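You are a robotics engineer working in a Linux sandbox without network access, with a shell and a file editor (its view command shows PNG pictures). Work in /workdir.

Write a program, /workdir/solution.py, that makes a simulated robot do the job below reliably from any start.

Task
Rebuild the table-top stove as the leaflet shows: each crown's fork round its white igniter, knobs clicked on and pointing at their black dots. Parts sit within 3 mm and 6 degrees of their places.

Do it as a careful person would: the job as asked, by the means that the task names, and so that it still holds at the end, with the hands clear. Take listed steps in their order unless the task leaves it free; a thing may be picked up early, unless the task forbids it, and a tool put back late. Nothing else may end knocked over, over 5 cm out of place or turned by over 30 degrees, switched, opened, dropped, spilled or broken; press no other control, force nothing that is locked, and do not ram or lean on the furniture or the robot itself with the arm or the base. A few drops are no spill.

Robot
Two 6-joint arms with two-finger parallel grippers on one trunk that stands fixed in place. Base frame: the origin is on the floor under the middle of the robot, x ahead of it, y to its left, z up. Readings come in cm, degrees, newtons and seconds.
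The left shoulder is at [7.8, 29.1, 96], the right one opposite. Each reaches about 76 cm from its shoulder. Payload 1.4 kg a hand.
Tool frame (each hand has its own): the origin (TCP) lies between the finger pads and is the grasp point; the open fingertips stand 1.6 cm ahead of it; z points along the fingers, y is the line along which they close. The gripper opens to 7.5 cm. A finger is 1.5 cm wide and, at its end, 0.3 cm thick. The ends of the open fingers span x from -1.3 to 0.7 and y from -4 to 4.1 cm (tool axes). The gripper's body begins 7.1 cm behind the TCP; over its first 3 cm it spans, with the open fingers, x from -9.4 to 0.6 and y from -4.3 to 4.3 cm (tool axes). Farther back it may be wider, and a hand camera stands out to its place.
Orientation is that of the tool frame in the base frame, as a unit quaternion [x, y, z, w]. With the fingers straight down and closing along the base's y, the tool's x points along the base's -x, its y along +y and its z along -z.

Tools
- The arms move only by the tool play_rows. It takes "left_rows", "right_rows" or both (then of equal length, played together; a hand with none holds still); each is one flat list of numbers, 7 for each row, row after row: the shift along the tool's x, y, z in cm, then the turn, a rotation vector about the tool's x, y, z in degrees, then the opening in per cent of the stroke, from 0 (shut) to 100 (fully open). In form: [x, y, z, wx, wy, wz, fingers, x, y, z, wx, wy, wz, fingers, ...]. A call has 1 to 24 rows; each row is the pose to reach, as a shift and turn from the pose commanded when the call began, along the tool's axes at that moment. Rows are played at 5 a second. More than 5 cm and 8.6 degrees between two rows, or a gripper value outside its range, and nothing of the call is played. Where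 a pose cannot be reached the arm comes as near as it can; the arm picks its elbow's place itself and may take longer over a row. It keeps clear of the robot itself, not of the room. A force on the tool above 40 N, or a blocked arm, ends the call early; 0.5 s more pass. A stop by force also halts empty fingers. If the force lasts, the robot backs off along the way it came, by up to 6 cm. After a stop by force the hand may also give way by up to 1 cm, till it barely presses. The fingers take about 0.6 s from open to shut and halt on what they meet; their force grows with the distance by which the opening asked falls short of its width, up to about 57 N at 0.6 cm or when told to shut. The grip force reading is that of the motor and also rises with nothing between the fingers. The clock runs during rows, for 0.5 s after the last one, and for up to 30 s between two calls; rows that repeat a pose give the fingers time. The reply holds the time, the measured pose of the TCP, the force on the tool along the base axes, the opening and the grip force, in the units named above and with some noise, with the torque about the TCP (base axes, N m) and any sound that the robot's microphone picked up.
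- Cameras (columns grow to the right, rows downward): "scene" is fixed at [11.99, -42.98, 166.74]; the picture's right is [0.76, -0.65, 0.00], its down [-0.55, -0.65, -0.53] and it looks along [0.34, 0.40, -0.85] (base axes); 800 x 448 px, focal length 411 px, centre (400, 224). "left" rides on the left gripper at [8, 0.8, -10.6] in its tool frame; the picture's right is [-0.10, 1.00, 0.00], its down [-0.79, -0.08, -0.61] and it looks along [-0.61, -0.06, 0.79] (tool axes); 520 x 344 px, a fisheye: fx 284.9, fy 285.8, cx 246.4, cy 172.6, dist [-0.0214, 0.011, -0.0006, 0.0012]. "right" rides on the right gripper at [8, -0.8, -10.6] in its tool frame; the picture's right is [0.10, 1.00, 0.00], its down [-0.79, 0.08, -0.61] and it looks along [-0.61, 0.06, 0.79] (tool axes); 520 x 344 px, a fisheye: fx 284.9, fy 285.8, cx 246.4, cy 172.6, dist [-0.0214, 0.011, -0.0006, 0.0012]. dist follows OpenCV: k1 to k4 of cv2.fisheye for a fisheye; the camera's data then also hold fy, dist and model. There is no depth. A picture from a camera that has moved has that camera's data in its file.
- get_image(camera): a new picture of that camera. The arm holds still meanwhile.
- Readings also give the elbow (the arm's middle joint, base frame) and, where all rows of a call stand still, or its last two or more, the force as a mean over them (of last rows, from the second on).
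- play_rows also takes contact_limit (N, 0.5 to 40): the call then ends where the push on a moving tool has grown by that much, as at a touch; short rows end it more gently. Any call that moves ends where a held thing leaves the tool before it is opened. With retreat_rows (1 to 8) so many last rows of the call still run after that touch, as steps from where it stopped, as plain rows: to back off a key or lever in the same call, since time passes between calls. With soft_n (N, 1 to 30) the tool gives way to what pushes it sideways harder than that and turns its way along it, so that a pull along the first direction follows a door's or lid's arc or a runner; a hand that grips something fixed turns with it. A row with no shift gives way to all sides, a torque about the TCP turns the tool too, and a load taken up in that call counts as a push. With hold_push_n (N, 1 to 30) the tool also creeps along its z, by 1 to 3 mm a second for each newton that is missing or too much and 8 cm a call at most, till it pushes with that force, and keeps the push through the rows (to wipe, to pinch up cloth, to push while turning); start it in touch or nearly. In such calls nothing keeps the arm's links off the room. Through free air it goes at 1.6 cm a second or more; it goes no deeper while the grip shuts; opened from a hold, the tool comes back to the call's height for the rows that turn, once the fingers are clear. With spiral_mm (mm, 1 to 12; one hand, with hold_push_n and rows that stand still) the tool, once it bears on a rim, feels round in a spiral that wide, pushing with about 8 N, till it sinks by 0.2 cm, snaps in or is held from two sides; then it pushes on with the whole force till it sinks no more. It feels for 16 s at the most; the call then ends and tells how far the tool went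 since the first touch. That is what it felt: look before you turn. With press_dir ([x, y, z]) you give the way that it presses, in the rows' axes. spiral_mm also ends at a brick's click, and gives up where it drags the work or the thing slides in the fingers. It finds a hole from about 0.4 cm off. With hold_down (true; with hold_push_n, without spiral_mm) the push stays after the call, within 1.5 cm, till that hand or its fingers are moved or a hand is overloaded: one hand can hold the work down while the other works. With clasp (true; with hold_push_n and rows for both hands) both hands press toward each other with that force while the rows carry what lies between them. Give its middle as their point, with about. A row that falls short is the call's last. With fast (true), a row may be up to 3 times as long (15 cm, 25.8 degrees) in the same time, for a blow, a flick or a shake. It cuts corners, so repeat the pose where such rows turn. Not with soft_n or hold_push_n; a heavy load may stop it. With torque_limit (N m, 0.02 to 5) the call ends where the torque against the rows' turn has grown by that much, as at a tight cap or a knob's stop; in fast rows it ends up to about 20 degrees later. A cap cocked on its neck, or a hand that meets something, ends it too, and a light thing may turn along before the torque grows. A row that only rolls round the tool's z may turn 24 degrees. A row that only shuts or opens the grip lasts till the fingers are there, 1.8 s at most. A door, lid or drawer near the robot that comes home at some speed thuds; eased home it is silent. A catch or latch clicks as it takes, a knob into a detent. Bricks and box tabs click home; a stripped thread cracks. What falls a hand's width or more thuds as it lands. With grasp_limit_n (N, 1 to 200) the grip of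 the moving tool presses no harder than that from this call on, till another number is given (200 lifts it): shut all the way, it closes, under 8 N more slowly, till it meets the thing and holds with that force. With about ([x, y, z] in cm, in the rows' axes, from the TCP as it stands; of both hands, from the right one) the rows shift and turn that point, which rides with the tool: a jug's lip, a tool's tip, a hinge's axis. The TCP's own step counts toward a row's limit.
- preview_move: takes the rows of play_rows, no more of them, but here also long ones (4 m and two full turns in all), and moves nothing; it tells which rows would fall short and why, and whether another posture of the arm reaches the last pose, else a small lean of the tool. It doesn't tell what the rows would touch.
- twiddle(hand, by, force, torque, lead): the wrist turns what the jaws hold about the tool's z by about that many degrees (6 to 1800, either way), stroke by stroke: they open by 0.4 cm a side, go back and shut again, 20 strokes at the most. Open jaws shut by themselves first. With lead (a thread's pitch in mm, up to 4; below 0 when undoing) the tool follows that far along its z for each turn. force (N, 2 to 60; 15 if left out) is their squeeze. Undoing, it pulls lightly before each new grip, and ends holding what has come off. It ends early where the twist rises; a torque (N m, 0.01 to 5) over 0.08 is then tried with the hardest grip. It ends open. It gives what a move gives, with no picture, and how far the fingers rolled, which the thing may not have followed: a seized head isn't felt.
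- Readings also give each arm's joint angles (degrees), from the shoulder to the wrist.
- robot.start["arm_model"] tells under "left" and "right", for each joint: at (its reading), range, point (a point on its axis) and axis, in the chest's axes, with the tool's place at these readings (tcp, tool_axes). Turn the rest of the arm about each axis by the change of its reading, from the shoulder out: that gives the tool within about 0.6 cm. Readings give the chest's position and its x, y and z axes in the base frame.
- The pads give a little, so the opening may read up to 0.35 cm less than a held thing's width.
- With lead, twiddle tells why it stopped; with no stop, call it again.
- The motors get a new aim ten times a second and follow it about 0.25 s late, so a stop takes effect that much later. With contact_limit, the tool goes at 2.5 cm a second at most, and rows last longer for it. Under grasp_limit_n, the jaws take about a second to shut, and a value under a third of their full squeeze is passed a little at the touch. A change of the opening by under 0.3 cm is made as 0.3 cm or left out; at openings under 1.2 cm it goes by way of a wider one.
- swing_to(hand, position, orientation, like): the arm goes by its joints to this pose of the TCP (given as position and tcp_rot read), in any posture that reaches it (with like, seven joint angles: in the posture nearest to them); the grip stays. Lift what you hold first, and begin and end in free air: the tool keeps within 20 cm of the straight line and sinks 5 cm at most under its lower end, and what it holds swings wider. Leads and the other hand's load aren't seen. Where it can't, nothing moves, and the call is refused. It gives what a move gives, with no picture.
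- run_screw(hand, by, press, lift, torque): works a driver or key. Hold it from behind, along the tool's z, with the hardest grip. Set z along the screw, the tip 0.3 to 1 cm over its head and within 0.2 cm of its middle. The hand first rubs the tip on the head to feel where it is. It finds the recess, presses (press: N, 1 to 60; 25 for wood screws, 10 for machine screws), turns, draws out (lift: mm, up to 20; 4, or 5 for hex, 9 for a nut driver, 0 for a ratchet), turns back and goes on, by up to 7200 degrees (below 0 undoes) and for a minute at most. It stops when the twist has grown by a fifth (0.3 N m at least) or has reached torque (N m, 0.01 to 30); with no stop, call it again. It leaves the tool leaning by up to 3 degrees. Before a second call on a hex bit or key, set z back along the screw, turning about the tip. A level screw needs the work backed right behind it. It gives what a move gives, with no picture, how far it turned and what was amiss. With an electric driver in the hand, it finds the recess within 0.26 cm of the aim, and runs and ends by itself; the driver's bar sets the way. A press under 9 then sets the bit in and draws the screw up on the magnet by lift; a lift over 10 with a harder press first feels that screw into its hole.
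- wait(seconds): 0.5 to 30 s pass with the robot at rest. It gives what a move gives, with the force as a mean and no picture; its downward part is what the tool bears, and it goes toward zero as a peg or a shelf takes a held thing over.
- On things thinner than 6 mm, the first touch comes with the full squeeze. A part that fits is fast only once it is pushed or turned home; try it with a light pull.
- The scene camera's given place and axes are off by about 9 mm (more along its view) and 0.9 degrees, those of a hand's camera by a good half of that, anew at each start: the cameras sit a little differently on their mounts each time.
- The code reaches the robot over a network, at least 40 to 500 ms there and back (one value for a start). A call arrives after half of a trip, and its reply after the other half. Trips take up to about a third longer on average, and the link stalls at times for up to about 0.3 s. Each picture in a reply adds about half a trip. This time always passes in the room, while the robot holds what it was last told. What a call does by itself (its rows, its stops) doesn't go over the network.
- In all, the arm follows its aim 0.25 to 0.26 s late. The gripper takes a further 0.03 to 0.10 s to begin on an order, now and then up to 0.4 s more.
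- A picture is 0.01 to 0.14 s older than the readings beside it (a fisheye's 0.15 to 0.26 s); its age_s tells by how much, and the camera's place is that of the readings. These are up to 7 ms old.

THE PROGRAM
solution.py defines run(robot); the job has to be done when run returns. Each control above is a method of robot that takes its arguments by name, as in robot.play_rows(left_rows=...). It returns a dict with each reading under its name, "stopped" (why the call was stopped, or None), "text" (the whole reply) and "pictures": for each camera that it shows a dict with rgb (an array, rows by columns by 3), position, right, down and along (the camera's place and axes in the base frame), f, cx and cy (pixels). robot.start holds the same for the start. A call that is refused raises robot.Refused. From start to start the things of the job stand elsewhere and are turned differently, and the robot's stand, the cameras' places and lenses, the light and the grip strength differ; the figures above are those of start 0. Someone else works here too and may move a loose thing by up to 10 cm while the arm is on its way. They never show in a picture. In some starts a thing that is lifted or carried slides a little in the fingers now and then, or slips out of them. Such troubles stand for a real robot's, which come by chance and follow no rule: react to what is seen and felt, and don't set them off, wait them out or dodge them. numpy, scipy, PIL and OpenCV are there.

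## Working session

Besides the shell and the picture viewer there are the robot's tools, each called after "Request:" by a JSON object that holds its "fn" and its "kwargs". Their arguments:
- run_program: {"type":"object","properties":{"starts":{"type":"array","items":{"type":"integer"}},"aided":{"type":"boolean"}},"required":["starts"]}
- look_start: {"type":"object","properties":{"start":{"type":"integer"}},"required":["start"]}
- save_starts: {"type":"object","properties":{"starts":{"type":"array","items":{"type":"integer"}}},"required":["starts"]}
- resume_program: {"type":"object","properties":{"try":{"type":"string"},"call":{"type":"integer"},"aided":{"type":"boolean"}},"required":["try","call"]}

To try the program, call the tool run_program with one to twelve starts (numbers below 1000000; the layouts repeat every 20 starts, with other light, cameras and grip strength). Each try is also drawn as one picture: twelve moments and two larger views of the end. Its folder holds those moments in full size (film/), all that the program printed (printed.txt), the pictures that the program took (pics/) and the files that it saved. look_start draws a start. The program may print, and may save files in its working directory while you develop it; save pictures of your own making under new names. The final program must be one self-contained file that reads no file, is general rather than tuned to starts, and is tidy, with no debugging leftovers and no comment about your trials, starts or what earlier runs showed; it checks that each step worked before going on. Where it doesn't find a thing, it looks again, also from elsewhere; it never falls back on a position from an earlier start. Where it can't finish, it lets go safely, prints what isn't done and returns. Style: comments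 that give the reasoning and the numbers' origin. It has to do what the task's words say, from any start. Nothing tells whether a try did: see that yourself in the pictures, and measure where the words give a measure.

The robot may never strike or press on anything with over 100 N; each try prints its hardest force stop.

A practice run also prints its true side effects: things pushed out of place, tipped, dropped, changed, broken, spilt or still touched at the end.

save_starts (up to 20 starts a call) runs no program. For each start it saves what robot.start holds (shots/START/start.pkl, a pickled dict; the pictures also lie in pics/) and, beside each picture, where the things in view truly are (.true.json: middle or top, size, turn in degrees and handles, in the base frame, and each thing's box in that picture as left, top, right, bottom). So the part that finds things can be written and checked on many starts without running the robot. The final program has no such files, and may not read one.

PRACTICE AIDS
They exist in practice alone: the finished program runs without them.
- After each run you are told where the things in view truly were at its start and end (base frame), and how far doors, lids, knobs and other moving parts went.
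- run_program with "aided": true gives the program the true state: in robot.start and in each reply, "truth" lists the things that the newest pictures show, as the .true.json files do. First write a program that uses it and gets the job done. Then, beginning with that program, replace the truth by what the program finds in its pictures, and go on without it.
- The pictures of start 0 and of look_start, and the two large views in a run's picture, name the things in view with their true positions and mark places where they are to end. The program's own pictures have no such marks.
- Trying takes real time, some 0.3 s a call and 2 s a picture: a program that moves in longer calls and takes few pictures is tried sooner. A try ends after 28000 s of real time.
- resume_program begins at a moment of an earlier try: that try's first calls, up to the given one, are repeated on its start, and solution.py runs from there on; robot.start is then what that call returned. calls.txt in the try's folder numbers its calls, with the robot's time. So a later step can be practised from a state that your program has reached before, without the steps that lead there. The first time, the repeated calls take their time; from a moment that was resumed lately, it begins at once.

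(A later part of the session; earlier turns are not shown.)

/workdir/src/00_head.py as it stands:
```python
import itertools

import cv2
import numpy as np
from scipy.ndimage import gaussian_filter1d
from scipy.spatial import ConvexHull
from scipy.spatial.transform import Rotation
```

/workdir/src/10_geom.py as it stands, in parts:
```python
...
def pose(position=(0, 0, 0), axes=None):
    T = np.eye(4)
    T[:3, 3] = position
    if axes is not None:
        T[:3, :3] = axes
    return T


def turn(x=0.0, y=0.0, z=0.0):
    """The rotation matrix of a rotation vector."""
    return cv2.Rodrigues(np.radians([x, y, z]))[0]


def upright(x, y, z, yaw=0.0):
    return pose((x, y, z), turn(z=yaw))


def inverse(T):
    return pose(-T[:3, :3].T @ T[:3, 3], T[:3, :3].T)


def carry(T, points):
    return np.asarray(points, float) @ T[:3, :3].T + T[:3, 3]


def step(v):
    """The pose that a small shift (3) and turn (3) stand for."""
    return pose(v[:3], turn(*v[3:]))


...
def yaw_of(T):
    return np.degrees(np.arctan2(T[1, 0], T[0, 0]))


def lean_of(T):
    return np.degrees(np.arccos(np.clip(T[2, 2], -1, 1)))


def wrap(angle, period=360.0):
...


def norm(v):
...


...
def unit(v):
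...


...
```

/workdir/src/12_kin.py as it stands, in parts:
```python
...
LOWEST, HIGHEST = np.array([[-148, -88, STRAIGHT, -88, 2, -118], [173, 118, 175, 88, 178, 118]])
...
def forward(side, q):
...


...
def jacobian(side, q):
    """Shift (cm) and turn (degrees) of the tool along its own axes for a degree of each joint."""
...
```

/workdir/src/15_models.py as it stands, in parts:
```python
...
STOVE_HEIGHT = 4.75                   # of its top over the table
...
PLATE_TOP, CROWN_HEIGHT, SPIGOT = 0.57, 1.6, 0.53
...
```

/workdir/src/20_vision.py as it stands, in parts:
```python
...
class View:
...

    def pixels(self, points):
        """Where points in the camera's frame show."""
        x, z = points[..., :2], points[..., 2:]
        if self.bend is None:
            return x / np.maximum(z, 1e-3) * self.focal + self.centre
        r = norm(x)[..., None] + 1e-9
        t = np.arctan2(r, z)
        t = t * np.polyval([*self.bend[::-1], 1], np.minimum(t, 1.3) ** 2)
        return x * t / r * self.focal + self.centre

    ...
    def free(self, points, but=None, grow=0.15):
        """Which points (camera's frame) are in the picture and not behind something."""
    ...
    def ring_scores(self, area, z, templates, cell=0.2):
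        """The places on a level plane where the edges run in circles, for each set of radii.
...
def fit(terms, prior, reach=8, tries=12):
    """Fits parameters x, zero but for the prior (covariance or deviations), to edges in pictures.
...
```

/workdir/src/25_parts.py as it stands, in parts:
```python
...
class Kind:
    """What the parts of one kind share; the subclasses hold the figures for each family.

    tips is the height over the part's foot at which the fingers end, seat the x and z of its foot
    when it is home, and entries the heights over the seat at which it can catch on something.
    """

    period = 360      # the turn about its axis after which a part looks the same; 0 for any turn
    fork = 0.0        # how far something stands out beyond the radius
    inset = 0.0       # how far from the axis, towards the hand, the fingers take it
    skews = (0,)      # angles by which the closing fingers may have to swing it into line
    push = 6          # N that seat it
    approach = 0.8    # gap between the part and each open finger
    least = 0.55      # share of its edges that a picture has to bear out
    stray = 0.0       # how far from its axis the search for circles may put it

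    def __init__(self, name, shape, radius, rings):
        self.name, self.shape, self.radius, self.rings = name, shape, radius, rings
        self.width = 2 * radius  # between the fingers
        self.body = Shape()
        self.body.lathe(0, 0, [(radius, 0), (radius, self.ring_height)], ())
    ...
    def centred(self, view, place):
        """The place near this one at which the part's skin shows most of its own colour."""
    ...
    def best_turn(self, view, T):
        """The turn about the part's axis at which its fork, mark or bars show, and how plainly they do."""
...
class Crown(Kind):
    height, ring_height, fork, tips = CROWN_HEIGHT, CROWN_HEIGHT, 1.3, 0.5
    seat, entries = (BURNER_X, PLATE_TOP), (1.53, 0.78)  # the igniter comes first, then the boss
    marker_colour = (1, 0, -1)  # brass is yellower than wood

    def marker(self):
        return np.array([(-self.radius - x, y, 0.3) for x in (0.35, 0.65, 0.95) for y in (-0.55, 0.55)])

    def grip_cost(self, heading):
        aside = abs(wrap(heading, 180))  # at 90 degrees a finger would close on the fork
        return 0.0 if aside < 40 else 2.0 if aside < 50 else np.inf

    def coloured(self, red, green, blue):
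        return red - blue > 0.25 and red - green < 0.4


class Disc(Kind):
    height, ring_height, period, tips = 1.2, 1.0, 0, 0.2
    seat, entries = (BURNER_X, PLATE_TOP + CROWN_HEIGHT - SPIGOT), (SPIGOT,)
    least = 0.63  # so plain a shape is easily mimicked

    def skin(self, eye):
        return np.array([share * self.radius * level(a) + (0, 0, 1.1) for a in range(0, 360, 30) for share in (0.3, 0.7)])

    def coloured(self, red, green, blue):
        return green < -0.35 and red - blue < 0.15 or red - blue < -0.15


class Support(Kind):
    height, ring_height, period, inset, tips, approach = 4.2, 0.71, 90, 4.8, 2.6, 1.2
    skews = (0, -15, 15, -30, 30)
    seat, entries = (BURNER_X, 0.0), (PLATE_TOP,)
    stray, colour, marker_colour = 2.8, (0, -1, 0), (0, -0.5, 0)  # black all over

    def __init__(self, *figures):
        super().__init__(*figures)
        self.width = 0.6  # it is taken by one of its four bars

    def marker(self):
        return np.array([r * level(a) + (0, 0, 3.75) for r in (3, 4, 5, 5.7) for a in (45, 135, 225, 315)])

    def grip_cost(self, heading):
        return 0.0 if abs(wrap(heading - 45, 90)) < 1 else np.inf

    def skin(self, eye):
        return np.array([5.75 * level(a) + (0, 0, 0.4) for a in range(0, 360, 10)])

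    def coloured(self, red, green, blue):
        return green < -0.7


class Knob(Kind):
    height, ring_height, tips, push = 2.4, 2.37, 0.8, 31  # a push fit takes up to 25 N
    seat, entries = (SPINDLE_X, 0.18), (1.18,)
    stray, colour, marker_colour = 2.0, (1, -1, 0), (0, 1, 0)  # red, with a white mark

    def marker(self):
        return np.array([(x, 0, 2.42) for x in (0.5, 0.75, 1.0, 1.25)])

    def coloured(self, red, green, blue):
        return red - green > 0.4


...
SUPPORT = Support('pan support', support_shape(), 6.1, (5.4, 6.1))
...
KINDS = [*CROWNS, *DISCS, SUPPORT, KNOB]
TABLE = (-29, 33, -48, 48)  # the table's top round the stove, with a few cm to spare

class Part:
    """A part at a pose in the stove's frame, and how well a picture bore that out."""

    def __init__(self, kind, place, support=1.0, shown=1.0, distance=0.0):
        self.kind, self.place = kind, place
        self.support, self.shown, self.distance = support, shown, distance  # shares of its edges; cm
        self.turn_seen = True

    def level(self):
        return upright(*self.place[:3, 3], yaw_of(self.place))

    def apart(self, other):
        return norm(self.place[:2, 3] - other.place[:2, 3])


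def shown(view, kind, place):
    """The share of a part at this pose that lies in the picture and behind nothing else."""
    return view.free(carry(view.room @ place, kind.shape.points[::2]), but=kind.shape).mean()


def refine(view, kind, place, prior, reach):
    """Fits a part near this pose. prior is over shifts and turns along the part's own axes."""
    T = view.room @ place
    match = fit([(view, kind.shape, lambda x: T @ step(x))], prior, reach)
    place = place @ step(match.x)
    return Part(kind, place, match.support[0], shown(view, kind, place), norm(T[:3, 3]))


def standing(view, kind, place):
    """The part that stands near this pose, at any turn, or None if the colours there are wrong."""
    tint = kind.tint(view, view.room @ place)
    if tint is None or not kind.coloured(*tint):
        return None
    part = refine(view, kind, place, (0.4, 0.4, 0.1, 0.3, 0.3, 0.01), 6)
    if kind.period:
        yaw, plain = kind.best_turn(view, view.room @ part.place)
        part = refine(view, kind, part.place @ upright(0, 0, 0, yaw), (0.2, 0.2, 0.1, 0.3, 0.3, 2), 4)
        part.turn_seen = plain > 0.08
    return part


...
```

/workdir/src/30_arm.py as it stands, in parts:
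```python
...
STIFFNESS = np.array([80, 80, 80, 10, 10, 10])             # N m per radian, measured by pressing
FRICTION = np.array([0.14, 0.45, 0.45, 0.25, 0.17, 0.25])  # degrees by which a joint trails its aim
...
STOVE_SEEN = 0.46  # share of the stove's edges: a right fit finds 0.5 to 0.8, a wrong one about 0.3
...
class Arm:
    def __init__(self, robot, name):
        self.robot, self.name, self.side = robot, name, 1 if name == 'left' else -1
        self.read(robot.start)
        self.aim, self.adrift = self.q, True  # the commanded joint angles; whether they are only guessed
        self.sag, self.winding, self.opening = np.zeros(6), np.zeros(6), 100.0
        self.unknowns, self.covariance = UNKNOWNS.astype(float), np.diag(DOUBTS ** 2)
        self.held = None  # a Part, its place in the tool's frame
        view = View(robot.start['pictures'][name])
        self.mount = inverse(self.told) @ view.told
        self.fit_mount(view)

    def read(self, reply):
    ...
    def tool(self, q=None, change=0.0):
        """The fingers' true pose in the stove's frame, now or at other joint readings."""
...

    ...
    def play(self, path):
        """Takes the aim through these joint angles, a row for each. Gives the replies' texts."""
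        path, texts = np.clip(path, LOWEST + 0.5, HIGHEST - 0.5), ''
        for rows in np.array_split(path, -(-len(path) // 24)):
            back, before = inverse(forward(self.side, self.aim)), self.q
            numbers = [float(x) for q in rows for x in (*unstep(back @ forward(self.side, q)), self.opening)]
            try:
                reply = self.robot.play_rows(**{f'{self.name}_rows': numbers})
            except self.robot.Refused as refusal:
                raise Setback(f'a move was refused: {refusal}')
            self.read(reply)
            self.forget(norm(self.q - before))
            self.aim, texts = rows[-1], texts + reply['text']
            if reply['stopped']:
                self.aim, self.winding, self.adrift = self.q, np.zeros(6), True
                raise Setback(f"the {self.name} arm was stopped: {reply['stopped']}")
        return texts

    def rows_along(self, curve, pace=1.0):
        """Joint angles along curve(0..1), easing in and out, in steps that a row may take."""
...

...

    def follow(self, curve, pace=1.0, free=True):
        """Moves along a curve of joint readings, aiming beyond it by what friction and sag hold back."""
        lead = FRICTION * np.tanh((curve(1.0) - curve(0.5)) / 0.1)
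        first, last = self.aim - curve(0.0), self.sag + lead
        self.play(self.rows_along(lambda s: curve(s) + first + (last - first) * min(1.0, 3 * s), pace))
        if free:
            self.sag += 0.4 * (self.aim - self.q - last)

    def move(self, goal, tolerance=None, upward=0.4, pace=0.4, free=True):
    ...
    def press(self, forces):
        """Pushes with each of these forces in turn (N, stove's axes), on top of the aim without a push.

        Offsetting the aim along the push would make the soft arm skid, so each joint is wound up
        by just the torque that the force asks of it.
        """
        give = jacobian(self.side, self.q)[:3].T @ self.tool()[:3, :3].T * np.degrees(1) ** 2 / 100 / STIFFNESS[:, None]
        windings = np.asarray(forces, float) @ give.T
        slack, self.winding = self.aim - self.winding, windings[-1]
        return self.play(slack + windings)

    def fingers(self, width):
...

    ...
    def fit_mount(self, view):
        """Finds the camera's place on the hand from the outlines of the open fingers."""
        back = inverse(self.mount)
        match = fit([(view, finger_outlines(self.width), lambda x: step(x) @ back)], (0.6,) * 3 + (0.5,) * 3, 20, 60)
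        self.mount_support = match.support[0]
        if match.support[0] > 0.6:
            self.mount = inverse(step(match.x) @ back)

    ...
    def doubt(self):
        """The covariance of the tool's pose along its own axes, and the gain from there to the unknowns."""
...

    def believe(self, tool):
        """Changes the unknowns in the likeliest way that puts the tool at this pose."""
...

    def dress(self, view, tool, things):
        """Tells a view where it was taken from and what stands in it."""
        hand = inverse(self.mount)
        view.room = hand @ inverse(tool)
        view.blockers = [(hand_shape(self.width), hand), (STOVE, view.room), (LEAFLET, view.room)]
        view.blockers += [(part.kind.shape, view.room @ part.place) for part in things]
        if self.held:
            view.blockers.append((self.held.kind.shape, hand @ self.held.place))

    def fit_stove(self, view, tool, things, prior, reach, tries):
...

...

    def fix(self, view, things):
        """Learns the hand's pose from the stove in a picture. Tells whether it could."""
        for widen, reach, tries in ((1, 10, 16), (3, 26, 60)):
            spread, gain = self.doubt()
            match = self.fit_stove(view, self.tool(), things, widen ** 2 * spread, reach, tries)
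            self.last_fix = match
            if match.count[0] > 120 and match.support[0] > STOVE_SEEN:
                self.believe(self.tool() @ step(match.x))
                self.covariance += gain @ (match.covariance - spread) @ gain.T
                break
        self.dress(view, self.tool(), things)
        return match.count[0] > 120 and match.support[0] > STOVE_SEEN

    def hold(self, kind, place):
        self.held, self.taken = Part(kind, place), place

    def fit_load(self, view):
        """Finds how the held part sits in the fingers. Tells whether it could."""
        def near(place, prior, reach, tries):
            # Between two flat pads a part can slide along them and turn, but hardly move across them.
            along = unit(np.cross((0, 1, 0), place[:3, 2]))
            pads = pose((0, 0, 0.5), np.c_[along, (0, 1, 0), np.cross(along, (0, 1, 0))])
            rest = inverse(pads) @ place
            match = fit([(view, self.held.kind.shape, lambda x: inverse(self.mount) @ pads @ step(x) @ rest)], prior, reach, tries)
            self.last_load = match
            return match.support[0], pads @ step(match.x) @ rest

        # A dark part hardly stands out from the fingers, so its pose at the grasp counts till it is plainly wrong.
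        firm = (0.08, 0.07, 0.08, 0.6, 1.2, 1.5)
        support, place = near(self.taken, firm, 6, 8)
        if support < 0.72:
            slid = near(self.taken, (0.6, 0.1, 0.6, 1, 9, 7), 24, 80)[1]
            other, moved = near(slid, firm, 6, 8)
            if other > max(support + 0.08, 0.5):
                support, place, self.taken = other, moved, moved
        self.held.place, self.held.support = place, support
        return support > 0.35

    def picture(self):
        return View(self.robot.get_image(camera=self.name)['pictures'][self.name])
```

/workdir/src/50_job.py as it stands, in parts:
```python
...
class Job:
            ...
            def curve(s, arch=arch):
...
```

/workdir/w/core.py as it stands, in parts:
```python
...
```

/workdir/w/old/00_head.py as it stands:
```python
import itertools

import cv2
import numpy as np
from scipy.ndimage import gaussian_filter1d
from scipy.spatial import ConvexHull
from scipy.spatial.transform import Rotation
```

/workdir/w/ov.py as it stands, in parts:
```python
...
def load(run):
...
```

View /workdir/w/b.png

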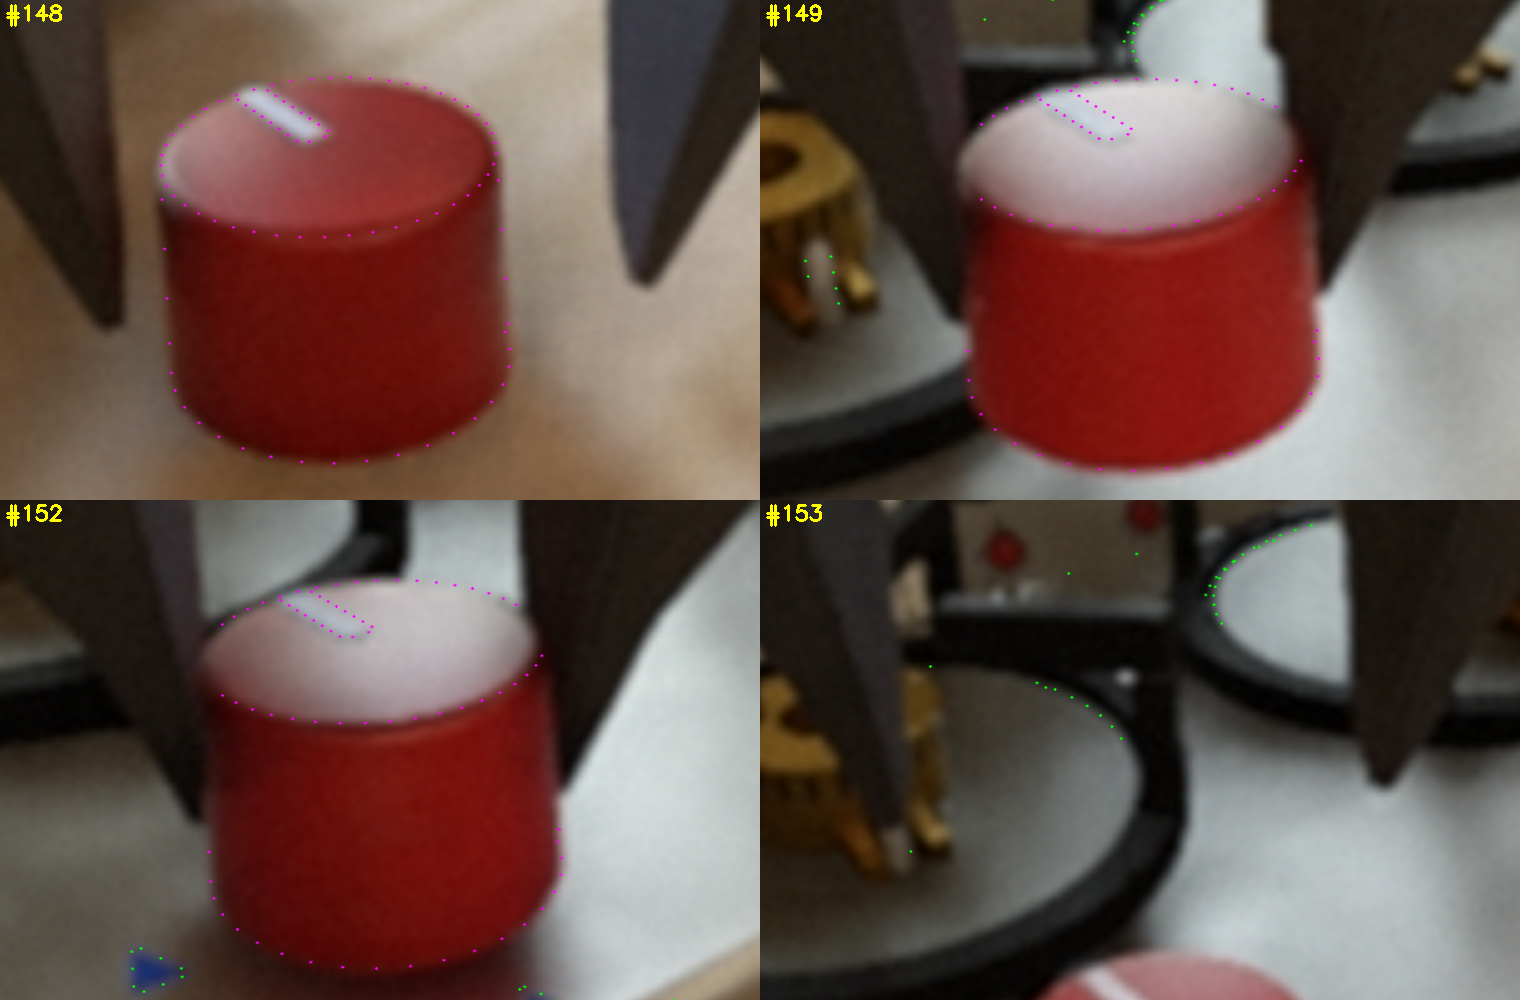

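View /workdir/w/a.png

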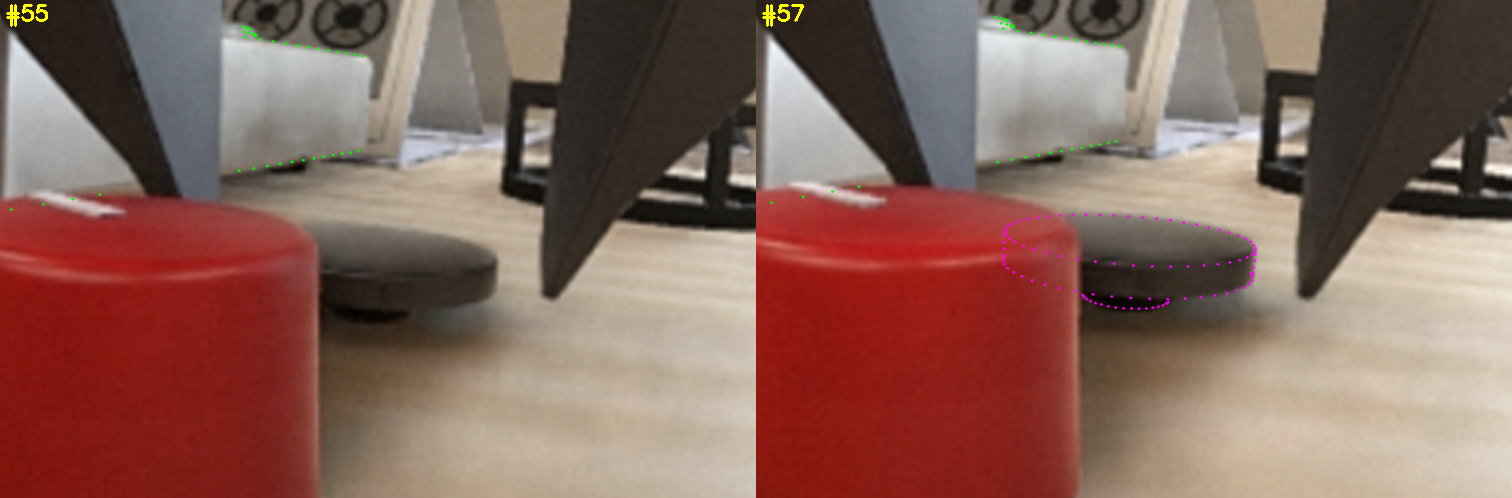

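```bash
cd /workdir && for r in runs/009_*; do echo $r; grep -A1 -E "^(seat|set_down) " $r/printed.txt | grep load | sed -E 's/.*(load [0-9.]+ (SLID)?).* at /\1 /' | cut -c1-70 | awk '{printf "%s | ", $0; if (NR%3==0) print ""}'; echo; done; grep -n -B6 -A6 "cannot reach" runs/009_start11/printed.txt | cut -c1-160
```

```text
runs/009_start0
load 0.69  [ 2.37 13.92  3.87] lean 1.7 yaw -0.5 w 5.38 | load 0.72  [-17.27   4.42  -0.51] lean 0.6 yaw 45.3 w 4.61 | load 0.68  [  2.21 -13.89   4.38] lean 0.8 yaw -0.1 w 4.49 | 
load 0.65  [-17.39   7.95  -0.49] lean 0.5 yaw -30.5 w 3.70 | load 0.71  [2.63 0.26 3.92] lean 1.0 yaw -0.0 w 3.70 | load 0.69  [-17.26  -3.87  -0.45] lean 0.5 yaw -0.1 w 5.74 | 
load 0.58  [ 2.08 13.98  5.27] lean 1.1 yaw 30.2 w 5.78 | load 0.47  [  2.52 -13.82   5.47] lean 1.1 yaw 15.4 w 4.87 | load 0.59  [ 2.14 14.77  2.73] lean 2.1 yaw 0.7 w 0.67 | 
load 0.61 SLID [  2.92 -14.85   2.45] lean 2.2 yaw 88.6 w 0.67 | load 0.62  [2.09 0.65 2.42] lean 2.9 yaw 0.6 w 0.67 | load 0.70  [-7.55 14.24  4.19] lean 0.9 yaw 0.1 w 3.38 | 
load 0.69  [ -8.   -14.01   3.9 ] lean 1.7 yaw 0.3 w 3.34 | load 0.71 SLID [-8.03 -0.19  4.5 ] lean 2.4 yaw -3.6 w 3.24 | 
runs/009_start11
load 0.82  [ 2.58 14.09  4.21] lean 1.2 yaw -0.5 w 5.38 | load 0.83  [  2.82 -13.96   4.45] lean 0.0 yaw 0.3 w 4.49 | load 0.82  [2.68 0.09 4.35] lean 0.4 yaw -0.0 w 3.70 | 
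load 0.58  [ 2.51 13.63  4.62] lean 0.9 yaw 15.5 w 5.77 | load 0.60  [  3.12 -14.     5.53] lean 0.5 yaw 44.7 w 4.90 | load 0.70  [ 3.05 -0.35  5.26] lean 1.2 yaw 74.4 w 3.93 | 
load 0.72  [ 2.7  14.43  3.46] lean 0.9 yaw 0.5 w 0.67 | load 0.65  [  2.37 -14.41   3.06] lean 2.1 yaw 89.3 w 0.67 | load 0.66  [2.23 0.76 2.29] lean 2.9 yaw 0.3 w 0.67 | 
load 0.70  [-7.52 13.89  4.5 ] lean 0.7 yaw -0.4 w 3.37 | load 0.72  [ -7.47 -14.15   4.1 ] lean 0.8 yaw -0.9 w 3.37 | load 0.69  [-7.61  0.19  3.83] lean 0.7 yaw -0.6 w 3.37 | 

runs/009_start2
load 0.82  [ 2.67 14.02  4.18] lean 0.8 yaw 0.4 w 5.52 | load 0.75  [-17.47   2.53  -0.29] lean 0.5 yaw 45.0 w 4.60 | load 0.75  [  2.85 -13.97   4.56] lean 0.6 yaw -0.0 w 4.60 | 
load 0.76  [2.93 0.   4.27] lean 0.2 yaw -0.6 w 3.68 | load 0.76  [-17.27  -4.73  -0.86] lean 1.4 yaw -0.2 w 5.80 | load 0.58  [ 2.74 13.86  5.45] lean 0.6 yaw 14.7 w 5.78 | 
load 0.66  [  2.66 -14.29   5.3 ] lean 0.9 yaw 45.0 w 4.88 | load 0.69  [ 2.79 -0.4   5.38] lean 0.4 yaw 30.1 w 3.96 | load 0.63  [ 2.45 14.25  3.38] lean 1.1 yaw -0.1 w 0.68 | 
load 0.67  [  2.22 -14.33   3.18] lean 1.7 yaw 89.8 w 0.68 | load 0.63  [2.21 0.6  2.84] lean 2.4 yaw -0.1 w 0.68 | load 0.68  [-7.56 14.25  4.39] lean 1.1 yaw 0.7 w 3.38 | 
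load 0.72  [ -7.59 -14.09   4.26] lean 0.4 yaw 0.3 w 3.36 | load 0.80  [-16.99 -11.96  -0.31] lean 1.0 yaw -89.7 w 3.24 | load 0.72  [-7.79 -0.27  4.38] lean 1.0 yaw -0.3 w 3.24 | 

runs/009_start7
load 0.74  [-18.54  13.44  -0.37] lean 0.5 yaw -31.0 w 5.50 | load 0.77  [ 2.34 13.98  3.79] lean 1.5 yaw -0.3 w 5.50 | load 0.82  [-18.61   4.43  -0.43] lean 0.5 yaw 60.1 w 4.60 | 
load 0.67  [  2.76 -14.02   4.42] lean 0.6 yaw -0.2 w 4.60 | load 0.74  [2.74 0.09 4.11] lean 1.5 yaw -0.1 w 3.70 | load 0.70  [-17.06  -4.09  -0.77] lean 0.8 yaw 44.7 w 5.73 | 
load 0.54  [ 2.43 14.    5.33] lean 0.9 yaw 30.0 w 5.73 | load 0.63 SLID [ 2.29 -0.4   5.27] lean 3.5 yaw 16.0 w 3.97 | load 0.70  [ 2.45 14.68  2.31] lean 2.4 yaw 0.9 w 0.67 | 
load 0.61  [  1.79 -14.42   2.04] lean 2.9 yaw 89.1 w 0.67 | load 0.68  [2.07 0.89 1.79] lean 3.0 yaw 0.3 w 0.67 | load 0.80  [-7.53 14.03  4.17] lean 0.1 yaw -0.1 w 3.21 | 
load 0.70  [ -7.69 -14.05   4.18] lean 0.4 yaw -0.2 w 3.23 | load 0.60  [-7.46 -0.1   4.17] lean 0.6 yaw 0.2 w 3.28 | 
132-  #60 c211 fix 0.70/648 d0.09
133-pan support seated, off by [ 0.01 -0.02  0.27  0.33]
134-TAKE pan support right [  8.33 -30.87] tilt 30 head -46 cost 2.6 final c211
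135-  #61 c214 fix NO 0.71/43 d0.22
136-  loose 5 ps(-16,32) k(-19,18) k(-22,-16) k(-18,-26) ps(9,-31)
137-  close [  8.58 -30.68  -4.85] -1.4
138:Setback: the right arm cannot reach [ 12.4 -27.   -0.2].
139-recover c214
140-TAKE pan support right [  8.58 -30.68] tilt 30 head -46 cost 2.6 final c216
141-  #62 c218 fix NO 0.71/46 d0.18
142-  loose 5 ps(-16,32) k(-19,18) k(-22,-16) k(-18,-26) ps(9,-31)
143-  close [  8.55 -30.7   -4.83] -1.4
144-  #63 c220 fix NO 0.69/58 d0.32
```

```bash
cd /workdir/w && cat > t20.py <<'EOF'
from ov import *
import collections
rows=collections.defaultdict(list)
for r in ('009_start0','009_start11','009_start2','009_start7'):
    run,L,pics=load(r)
    for e in L['log']:
        side=1 if e['hand']=='left' else -1
        q=e['q']; J=jacobian(side,q); T=forward(side,q); down=T[:3,:3].T@(0,0,1)
        if e['held']:
            if 'push_in' in e['ctx']: continue
            k=KINDS[e['held'][0]]; c=e['held'][1][:3,3]; name=k.name
        else: c=np.zeros(3); name='none'
        g=(J[:3].T@down*np.degrees(1)+J[3:].T@np.cross(c,down))*np.degrees(1)/100/STIFFNESS
        rows[name].append((g,e['aim']-q))
base=np.mean([d for g,d in rows['none']],0); print('none',base,np.std([d for g,d in rows['none']],0))
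for n,v in rows.items():
    g=np.array([a for a,b in v]); d=np.array([b for a,b in v])-base
    print(n,len(v),'w per joint',(g*d).sum(0)/(g*g).sum(0),'g',g.mean(0),'all %.2f'%((g*d)[:,1:4].sum()/(g*g)[:,1:4].sum()))
EOF
python t20.py
```

```text
none [ 0.02  0.01  0.   -0.11  0.02  0.  ] [0.17 0.47 0.45 0.35 0.2  0.23]
none 251 w per joint [ 5.56e+10  5.26e-02  5.75e-02 -1.35e-02  3.59e-01  5.53e+00] g [-0.   -0.33 -0.21 -0.39 -0.01 -0.  ] all 0.01
large crown 16 w per joint [1.17e+11 8.59e-01 2.32e+00 9.55e-01 1.25e+00 3.98e-01] g [-0.   -0.4  -0.25 -0.55 -0.05 -0.  ] all 1.07
medium crown 23 w per joint [-1.34e+11  8.74e-01  1.24e+00  6.84e-01  1.20e+00  3.03e+00] g [-0.   -0.39 -0.24 -0.47  0.1  -0.  ] all 0.80
small crown 14 w per joint [-5.04e+10  9.47e-01  8.54e-03  8.05e-01  1.20e+00  7.62e+00] g [-0.   -0.43 -0.27 -0.73 -0.02 -0.  ] all 0.77
large disc 14 w per joint [ 1.40e+11  7.44e-01  1.81e+00  6.70e-01  5.89e-01 -7.03e+00] g [-0.   -0.4  -0.24 -0.52 -0.02 -0.  ] all 0.81
medium disc 9 w per joint [5.50e+10 5.37e-01 6.19e-01 6.16e-01 1.12e+00 1.01e+01] g [ 0.   -0.4  -0.25 -0.56 -0.04 -0.  ] all 0.59
pan support 42 w per joint [-1.33e+10  2.28e+00  2.93e+00  1.93e+00  2.84e+00 -1.05e+01] g [-0.   -0.42 -0.27 -0.77 -0.27 -0.  ] all 2.08
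knob 52 w per joint [ 1.47e+11 -8.92e-01  1.46e+00 -5.04e-01 -1.51e-01  1.67e+00] g [ 0.   -0.35 -0.2  -0.15  0.02  0.  ] all -0.37
small disc 11 w per joint [-1.89e+10  7.08e-02  1.81e+00 -3.62e-02  1.14e+00  3.83e+00] g [-0.   -0.45 -0.28 -0.83 -0.04 -0.  ] all 0.13
```

```bash
cd /workdir && cp -r src src_009 && python - <<'EOF'
import re
def sub(f, a, b, n=1):
    s=open(f).read(); assert s.count(a)>=1, (f,a); open(f,'w').write(s.replace(a,b) if n==0 else s.replace(a,b,n))
sub('src/00_head.py','import itertools\n','import copy\nimport itertools\n')
f='src/20_vision.py'
sub(f,'''    def pixels(self, points):''','''    def without(self, parts):
        """The same view, with these parts not counted as hiding anything."""
        view, shapes = copy.copy(self), [part.shape for part in parts]
        view.blockers = [blocker for blocker in self.blockers if blocker[0] not in shapes]
        return view

    def pixels(self, points):''')
f='src/25_parts.py'
sub(f,"    push = 6          # N that seat it\n","")
sub(f,'''    tips is the height over the part's foot at which the fingers end, seat the x and z of its foot
    when it is home, and entries the heights over the seat at which it can catch on something.
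''','''    tips is the height over the part's foot at which the fingers end, seat the x and z of its foot
    when it is home, and entries the heights over the seat at which it can catch on something.
    weight (N) is reckoned from how far the arm sags under it.
''')
sub(f,"height, ring_height, fork, tips = CROWN_HEIGHT, CROWN_HEIGHT, 1.3, 0.5","height, ring_height, fork, tips, weight = CROWN_HEIGHT, CROWN_HEIGHT, 1.3, 0.5, 0.8")
sub(f,"height, ring_height, period, tips = 1.2, 1.0, 0, 0.2","height, ring_height, period, tips, weight = 1.2, 1.0, 0, 0.15, 0.6")
sub(f,"height, ring_height, period, inset, tips, approach = 4.2, 0.71, 90, 4.8, 2.6, 1.2","height, ring_height, period, inset, tips, approach, weight = 4.2, 0.71, 90, 4.8, 2.6, 1.2, 2.2")
sub(f,"    height, ring_height, tips, push = 2.4, 2.37, 0.8, 31  # a push fit takes up to 25 N","    height, ring_height, tips, weight = 2.4, 2.37, 0.8, 0.1")
s=open(f).read(); s=s[:s.index('class Part:')]+'''class Part:
    """A part at a pose in the stove's frame, and how well a picture bore that out."""

    def __init__(self, kind, place):
        self.kind, self.place = kind, place
        self.shape = copy.copy(kind.shape)  # its own, so that it is not taken to hide itself
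        self.support, self.shown, self.distance, self.turn_seen = 1.0, 1.0, 0.0, True

    def at(self, place):
        part = copy.copy(self)
        part.place = place
        return part

    def level(self):
        return upright(*self.place[:3, 3], yaw_of(self.place))

    def apart(self, other):
        return norm(self.place[:2, 3] - other.place[:2, 3])

    def overlaps(self, other):
        return self.apart(other) < 0.8 * (self.kind.radius + other.kind.radius)

    def misfit(self, target):
        """How far it is off a pose: sideways, in height, in lean and in turn."""
        off, period = inverse(target) @ self.place, self.kind.period
        return norm(off[:2, 3]), off[2, 3], lean_of(off), wrap(yaw_of(off), period) if period else 0.0

    def learn(self, new):
        """Takes over what a later look tells, unless that was from much farther away."""
        if 0.75 * new.distance < self.distance or new.turn_seen > self.turn_seen:
            # Of the turns that look the same it keeps the nearest, as a planned grip is tied to it.
            turned = new.misfit(self.level())[3] if new.turn_seen >= self.turn_seen else 0.0
            self.place = upright(*new.place[:3, 3], yaw_of(self.place) + turned)
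            self.kind, self.shape, self.distance = new.kind, new.shape, new.distance
            self.turn_seen |= new.turn_seen


def refine(view, part, prior, reach, tries=12):
    """The part as fitted near its pose. prior is over shifts and turns along the part's own axes."""
    T = view.room @ part.place
    match = fit([(view, part.shape, lambda x: T @ step(x))], prior, reach, tries)
    part = part.at(part.place @ step(match.x))
    part.support, part.distance = match.support[0], norm(T[:3, 3])
    part.shown = view.free(carry(T @ step(match.x), part.shape.points[::2]), but=part.shape).mean()
    return part


def standing(view, kind, place):
    """The part that stands near this pose, at any turn, or None if the colours there are wrong."""
    tint = kind.tint(view, view.room @ place)
    if tint is None or not kind.coloured(*tint):
        return None
    part = refine(view, Part(kind, place), (0.4, 0.4, 0.1, 0.3, 0.3, 0.01), 6)
    if kind.period:
        yaw, plain = kind.best_turn(view, view.room @ part.place)
        part = refine(view, part.at(part.place @ upright(0, 0, 0, yaw)), (0.2, 0.2, 0.1, 0.3, 0.3, 2), 4)
        part.turn_seen = plain > 0.08
    return part


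def detect(view, z=-STOVE_HEIGHT, area=TABLE, kinds=KINDS):
    """All parts that a picture shows standing at this height, near enough to tell their sizes apart."""
    found = []
    for ring_height in {kind.ring_height for kind in kinds}:
        family = [kind for kind in kinds if kind.ring_height == ring_height]
        for kind, spots in zip(family, view.ring_scores(area, z + ring_height, [kind.rings for kind in family])):
            near = [upright(x, y, z) for _, x, y in spots if norm(carry(view.room, (x, y, z))) < 52]
            near = near[:14] + [kind.centred(view, place) for place in near[:6] if kind.stray]
            found += [standing(view, kind, place) for place in near]
    parts = []
    for part in sorted((p for p in found if p and p.support > p.kind.least and p.shown > 0.5),
                       key=lambda p: -p.support - (p.kind is SUPPORT)):
        if not any(part.overlaps(other) for other in parts):
            parts.append(part)
    return parts
'''
open(f,'w').write(s)
f='src/30_arm.py'
sub(f,'''        """Takes the aim through these joint angles, a row for each. Gives the replies' texts."""
        path, texts = np.clip(path, LOWEST + 0.5, HIGHEST - 0.5), \'\'
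''','''        """Takes the aim through these joint angles, a row for each."""
        path = np.clip(path, LOWEST + 0.5, HIGHEST - 0.5)
''')
sub(f,'''            self.aim, texts = rows[-1], texts + reply['text']
''','''            self.aim = rows[-1]
            self.clicked |= any(sound in reply['text'] for sound in ('snap', 'click'))
''')
sub(f,'''        return texts

''','''
''')
sub(f,'''        self.held = None  # a Part, its place in the tool's frame
''','''        self.held = self.taken = None  # a Part, its place in the tool's frame; its place there at the grasp
        self.clicked = False           # whether a click was heard since the grasp
''')
sub(f,'''    def follow(self, curve, pace=1.0, free=True):
        """Moves along a curve of joint readings, aiming beyond it by what friction and sag hold back."""
        lead = FRICTION * np.tanh((curve(1.0) - curve(0.5)) / 0.1)
        first, last = self.aim - curve(0.0), self.sag + lead
        self.play(self.rows_along(lambda s: curve(s) + first + (last - first) * min(1.0, 3 * s), pace))
        if free:
            self.sag += 0.4 * (self.aim - self.q - last)
''','''    def wound(self, q, forces):
        """By how much each joint's aim has to lead it to put forces (N, stove's axes) on the held part."""
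        J = jacobian(self.side, q)
        levers = np.degrees(J[:3].T) + np.cross(J[3:].T, self.held.place[:3, 3])
        return np.degrees(np.asarray(forces, float) @ self.tool(q)[:3, :3] @ levers.T / 100 / STIFFNESS)

    def follow(self, curve, pace=1.0, free=True):
        """Moves along a curve of joint readings, aiming beyond it by what friction, load and sag hold back."""
        first, last = self.aim - curve(0.0), self.sag + FRICTION * np.tanh((curve(1.0) - curve(0.5)) / 0.1)
        if self.held:
            last += self.wound(curve(1.0), (0, 0, self.held.kind.weight))
        self.winding = np.zeros(6)
        self.play(self.rows_along(lambda s: curve(s) + first + (last - first) * min(1.0, 3 * s), pace))
        if free:
            self.sag += 0.4 * (self.aim - self.q - last)
''')
sub(f,'''        give = jacobian(self.side, self.q)[:3].T @ self.tool()[:3, :3].T * np.degrees(1) ** 2 / 100 / STIFFNESS[:, None]
        windings = np.asarray(forces, float) @ give.T
        slack, self.winding = self.aim - self.winding, windings[-1]
        return self.play(slack + windings)
''','''        windings = self.wound(self.q, forces)
        slack, self.winding = self.aim - self.winding, windings[-1]
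        self.play(slack + windings)
''')
sub(f,"        self.mount_support = match.support[0]\n","")
sub(f,"[(part.kind.shape, view.room @ part.place) for part in things]","[(part.shape, view.room @ part.place) for part in things]")
sub(f,"(self.held.kind.shape, hand @ self.held.place)","(self.held.shape, hand @ self.held.place)")
s=open(f).read(); a=s.index('    def fix(self'); b=s.index('    def picture(self')
s=s[:a]+'''    def fix(self, view, things):
        """Learns the hand's pose from the stove in a picture. Tells whether it could."""
        for widen, reach, tries in ((1, 10, 16), (3, 26, 60)):
            spread, gain = self.doubt()
            match = self.fit_stove(view, self.tool(), things, widen ** 2 * spread, reach, tries)
            fixed = match.count[0] > 120 and match.support[0] > STOVE_SEEN
            if fixed:
                self.believe(self.tool() @ step(match.x))
                self.covariance += gain @ (match.covariance - spread) @ gain.T
                break
        self.dress(view, self.tool(), things)
        return fixed

    def hold(self, part, place):
        self.held, self.taken, self.clicked = part.at(place), place, False

    def fit_load(self, view):
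        """Finds how the held part sits in the fingers. Tells whether it could."""
        def near(place, prior, reach, tries):
            # Between two flat pads a part can slide along them and turn, but hardly move across them.
            along = unit(np.cross((0, 1, 0), place[:3, 2]))
            pads = pose((0, 0, 0.5), np.c_[along, (0, 1, 0), np.cross(along, (0, 1, 0))])
            rest = inverse(pads) @ place
            match = fit([(view, self.held.shape, lambda x: inverse(self.mount) @ pads @ step(x) @ rest)], prior, reach, tries)
            return match.support[0], pads @ step(match.x) @ rest

        # A dark part hardly stands out from the fingers and glare can drown a knob's mark, so the pose
        # at the grasp counts till a slide, and after that a spin as well, fits plainly better.
        firm, taken = (0.08, 0.07, 0.08, 0.6, 1.2, 1.2), self.taken
        support, place = near(taken, firm, 6, 8)
        for spin in (0.3, 7):
            if support < 0.72:
                other, moved = near(near(taken, (0.6, 0.1, 0.6, 1, 9, spin), 24, 80)[1], firm, 6, 8)
                if other > max(support + 0.08, 0.5):
                    support, place, self.taken = other, moved, moved
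        self.held.place, self.held.support = place, support
        return support > 0.35

'''+s[b:]
open(f,'w').write(s)
EOF
grep -n "reply\['text'\]" src/30_arm.py; python - <<'EOF'
import pickle
s=pickle.load(open('/workdir/shots/0/start.pkl','rb')); print(s['text'][:1200]); print(s.keys())
EOF
```

```text
81:            self.clicked |= any(sound in reply['text'] for sound in ('snap', 'click'))
time: 0.0
left_position: [29.5, 15.6, 97.85]
left_tcp_rot: [0.0, 1.0, -0.003, -0.002]
left_ft_force: [-0.3, 0.4, -0.1]
left_ft_torque: [-0.02, -0.02, 0.01]
left_width: 7.49
left_grip_force: 0.0
left_joint angles: [27.1, 9.2, 0.0, 95.0, 75.8, 89.7, 27.1]
left_elbow: [11.51, 27.21, 122.09]
right_position: [27.42, -44.4, 97.75]
right_tcp_rot: [-0.001, 1.0, -0.006, 0.0]
right_ft_force: [0.2, 0.9, 0.5]
right_ft_torque: [-0.02, -0.04, 0.03]
right_width: 7.49
right_grip_force: 0.1
right_joint angles: [-28.8, 4.7, 0.0, 100.2, 74.6, 90.6, -28.9]
right_elbow: [9.7, -32.01, 122.28]
chest position: [-0.0, -0.01, 96.0]
chest axes: [[1.0, 0.0, 0.0], [0.0, 1.0, 0.0], [0.0, 0.0, 1.0]]
dict_keys(['stopped', 'text', 'time', 'left_position', 'left_tcp_rot', 'left_ft_force', 'left_ft_torque', 'left_width', 'left_grip_force', 'left_joint angles', 'left_elbow', 'right_position', 'right_tcp_rot', 'right_ft_force', 'right_ft_torque', 'right_width', 'right_grip_force', 'right_joint angles', 'right_elbow', 'chest position', 'chest axes', 'pictures', 'arm_model'])
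```

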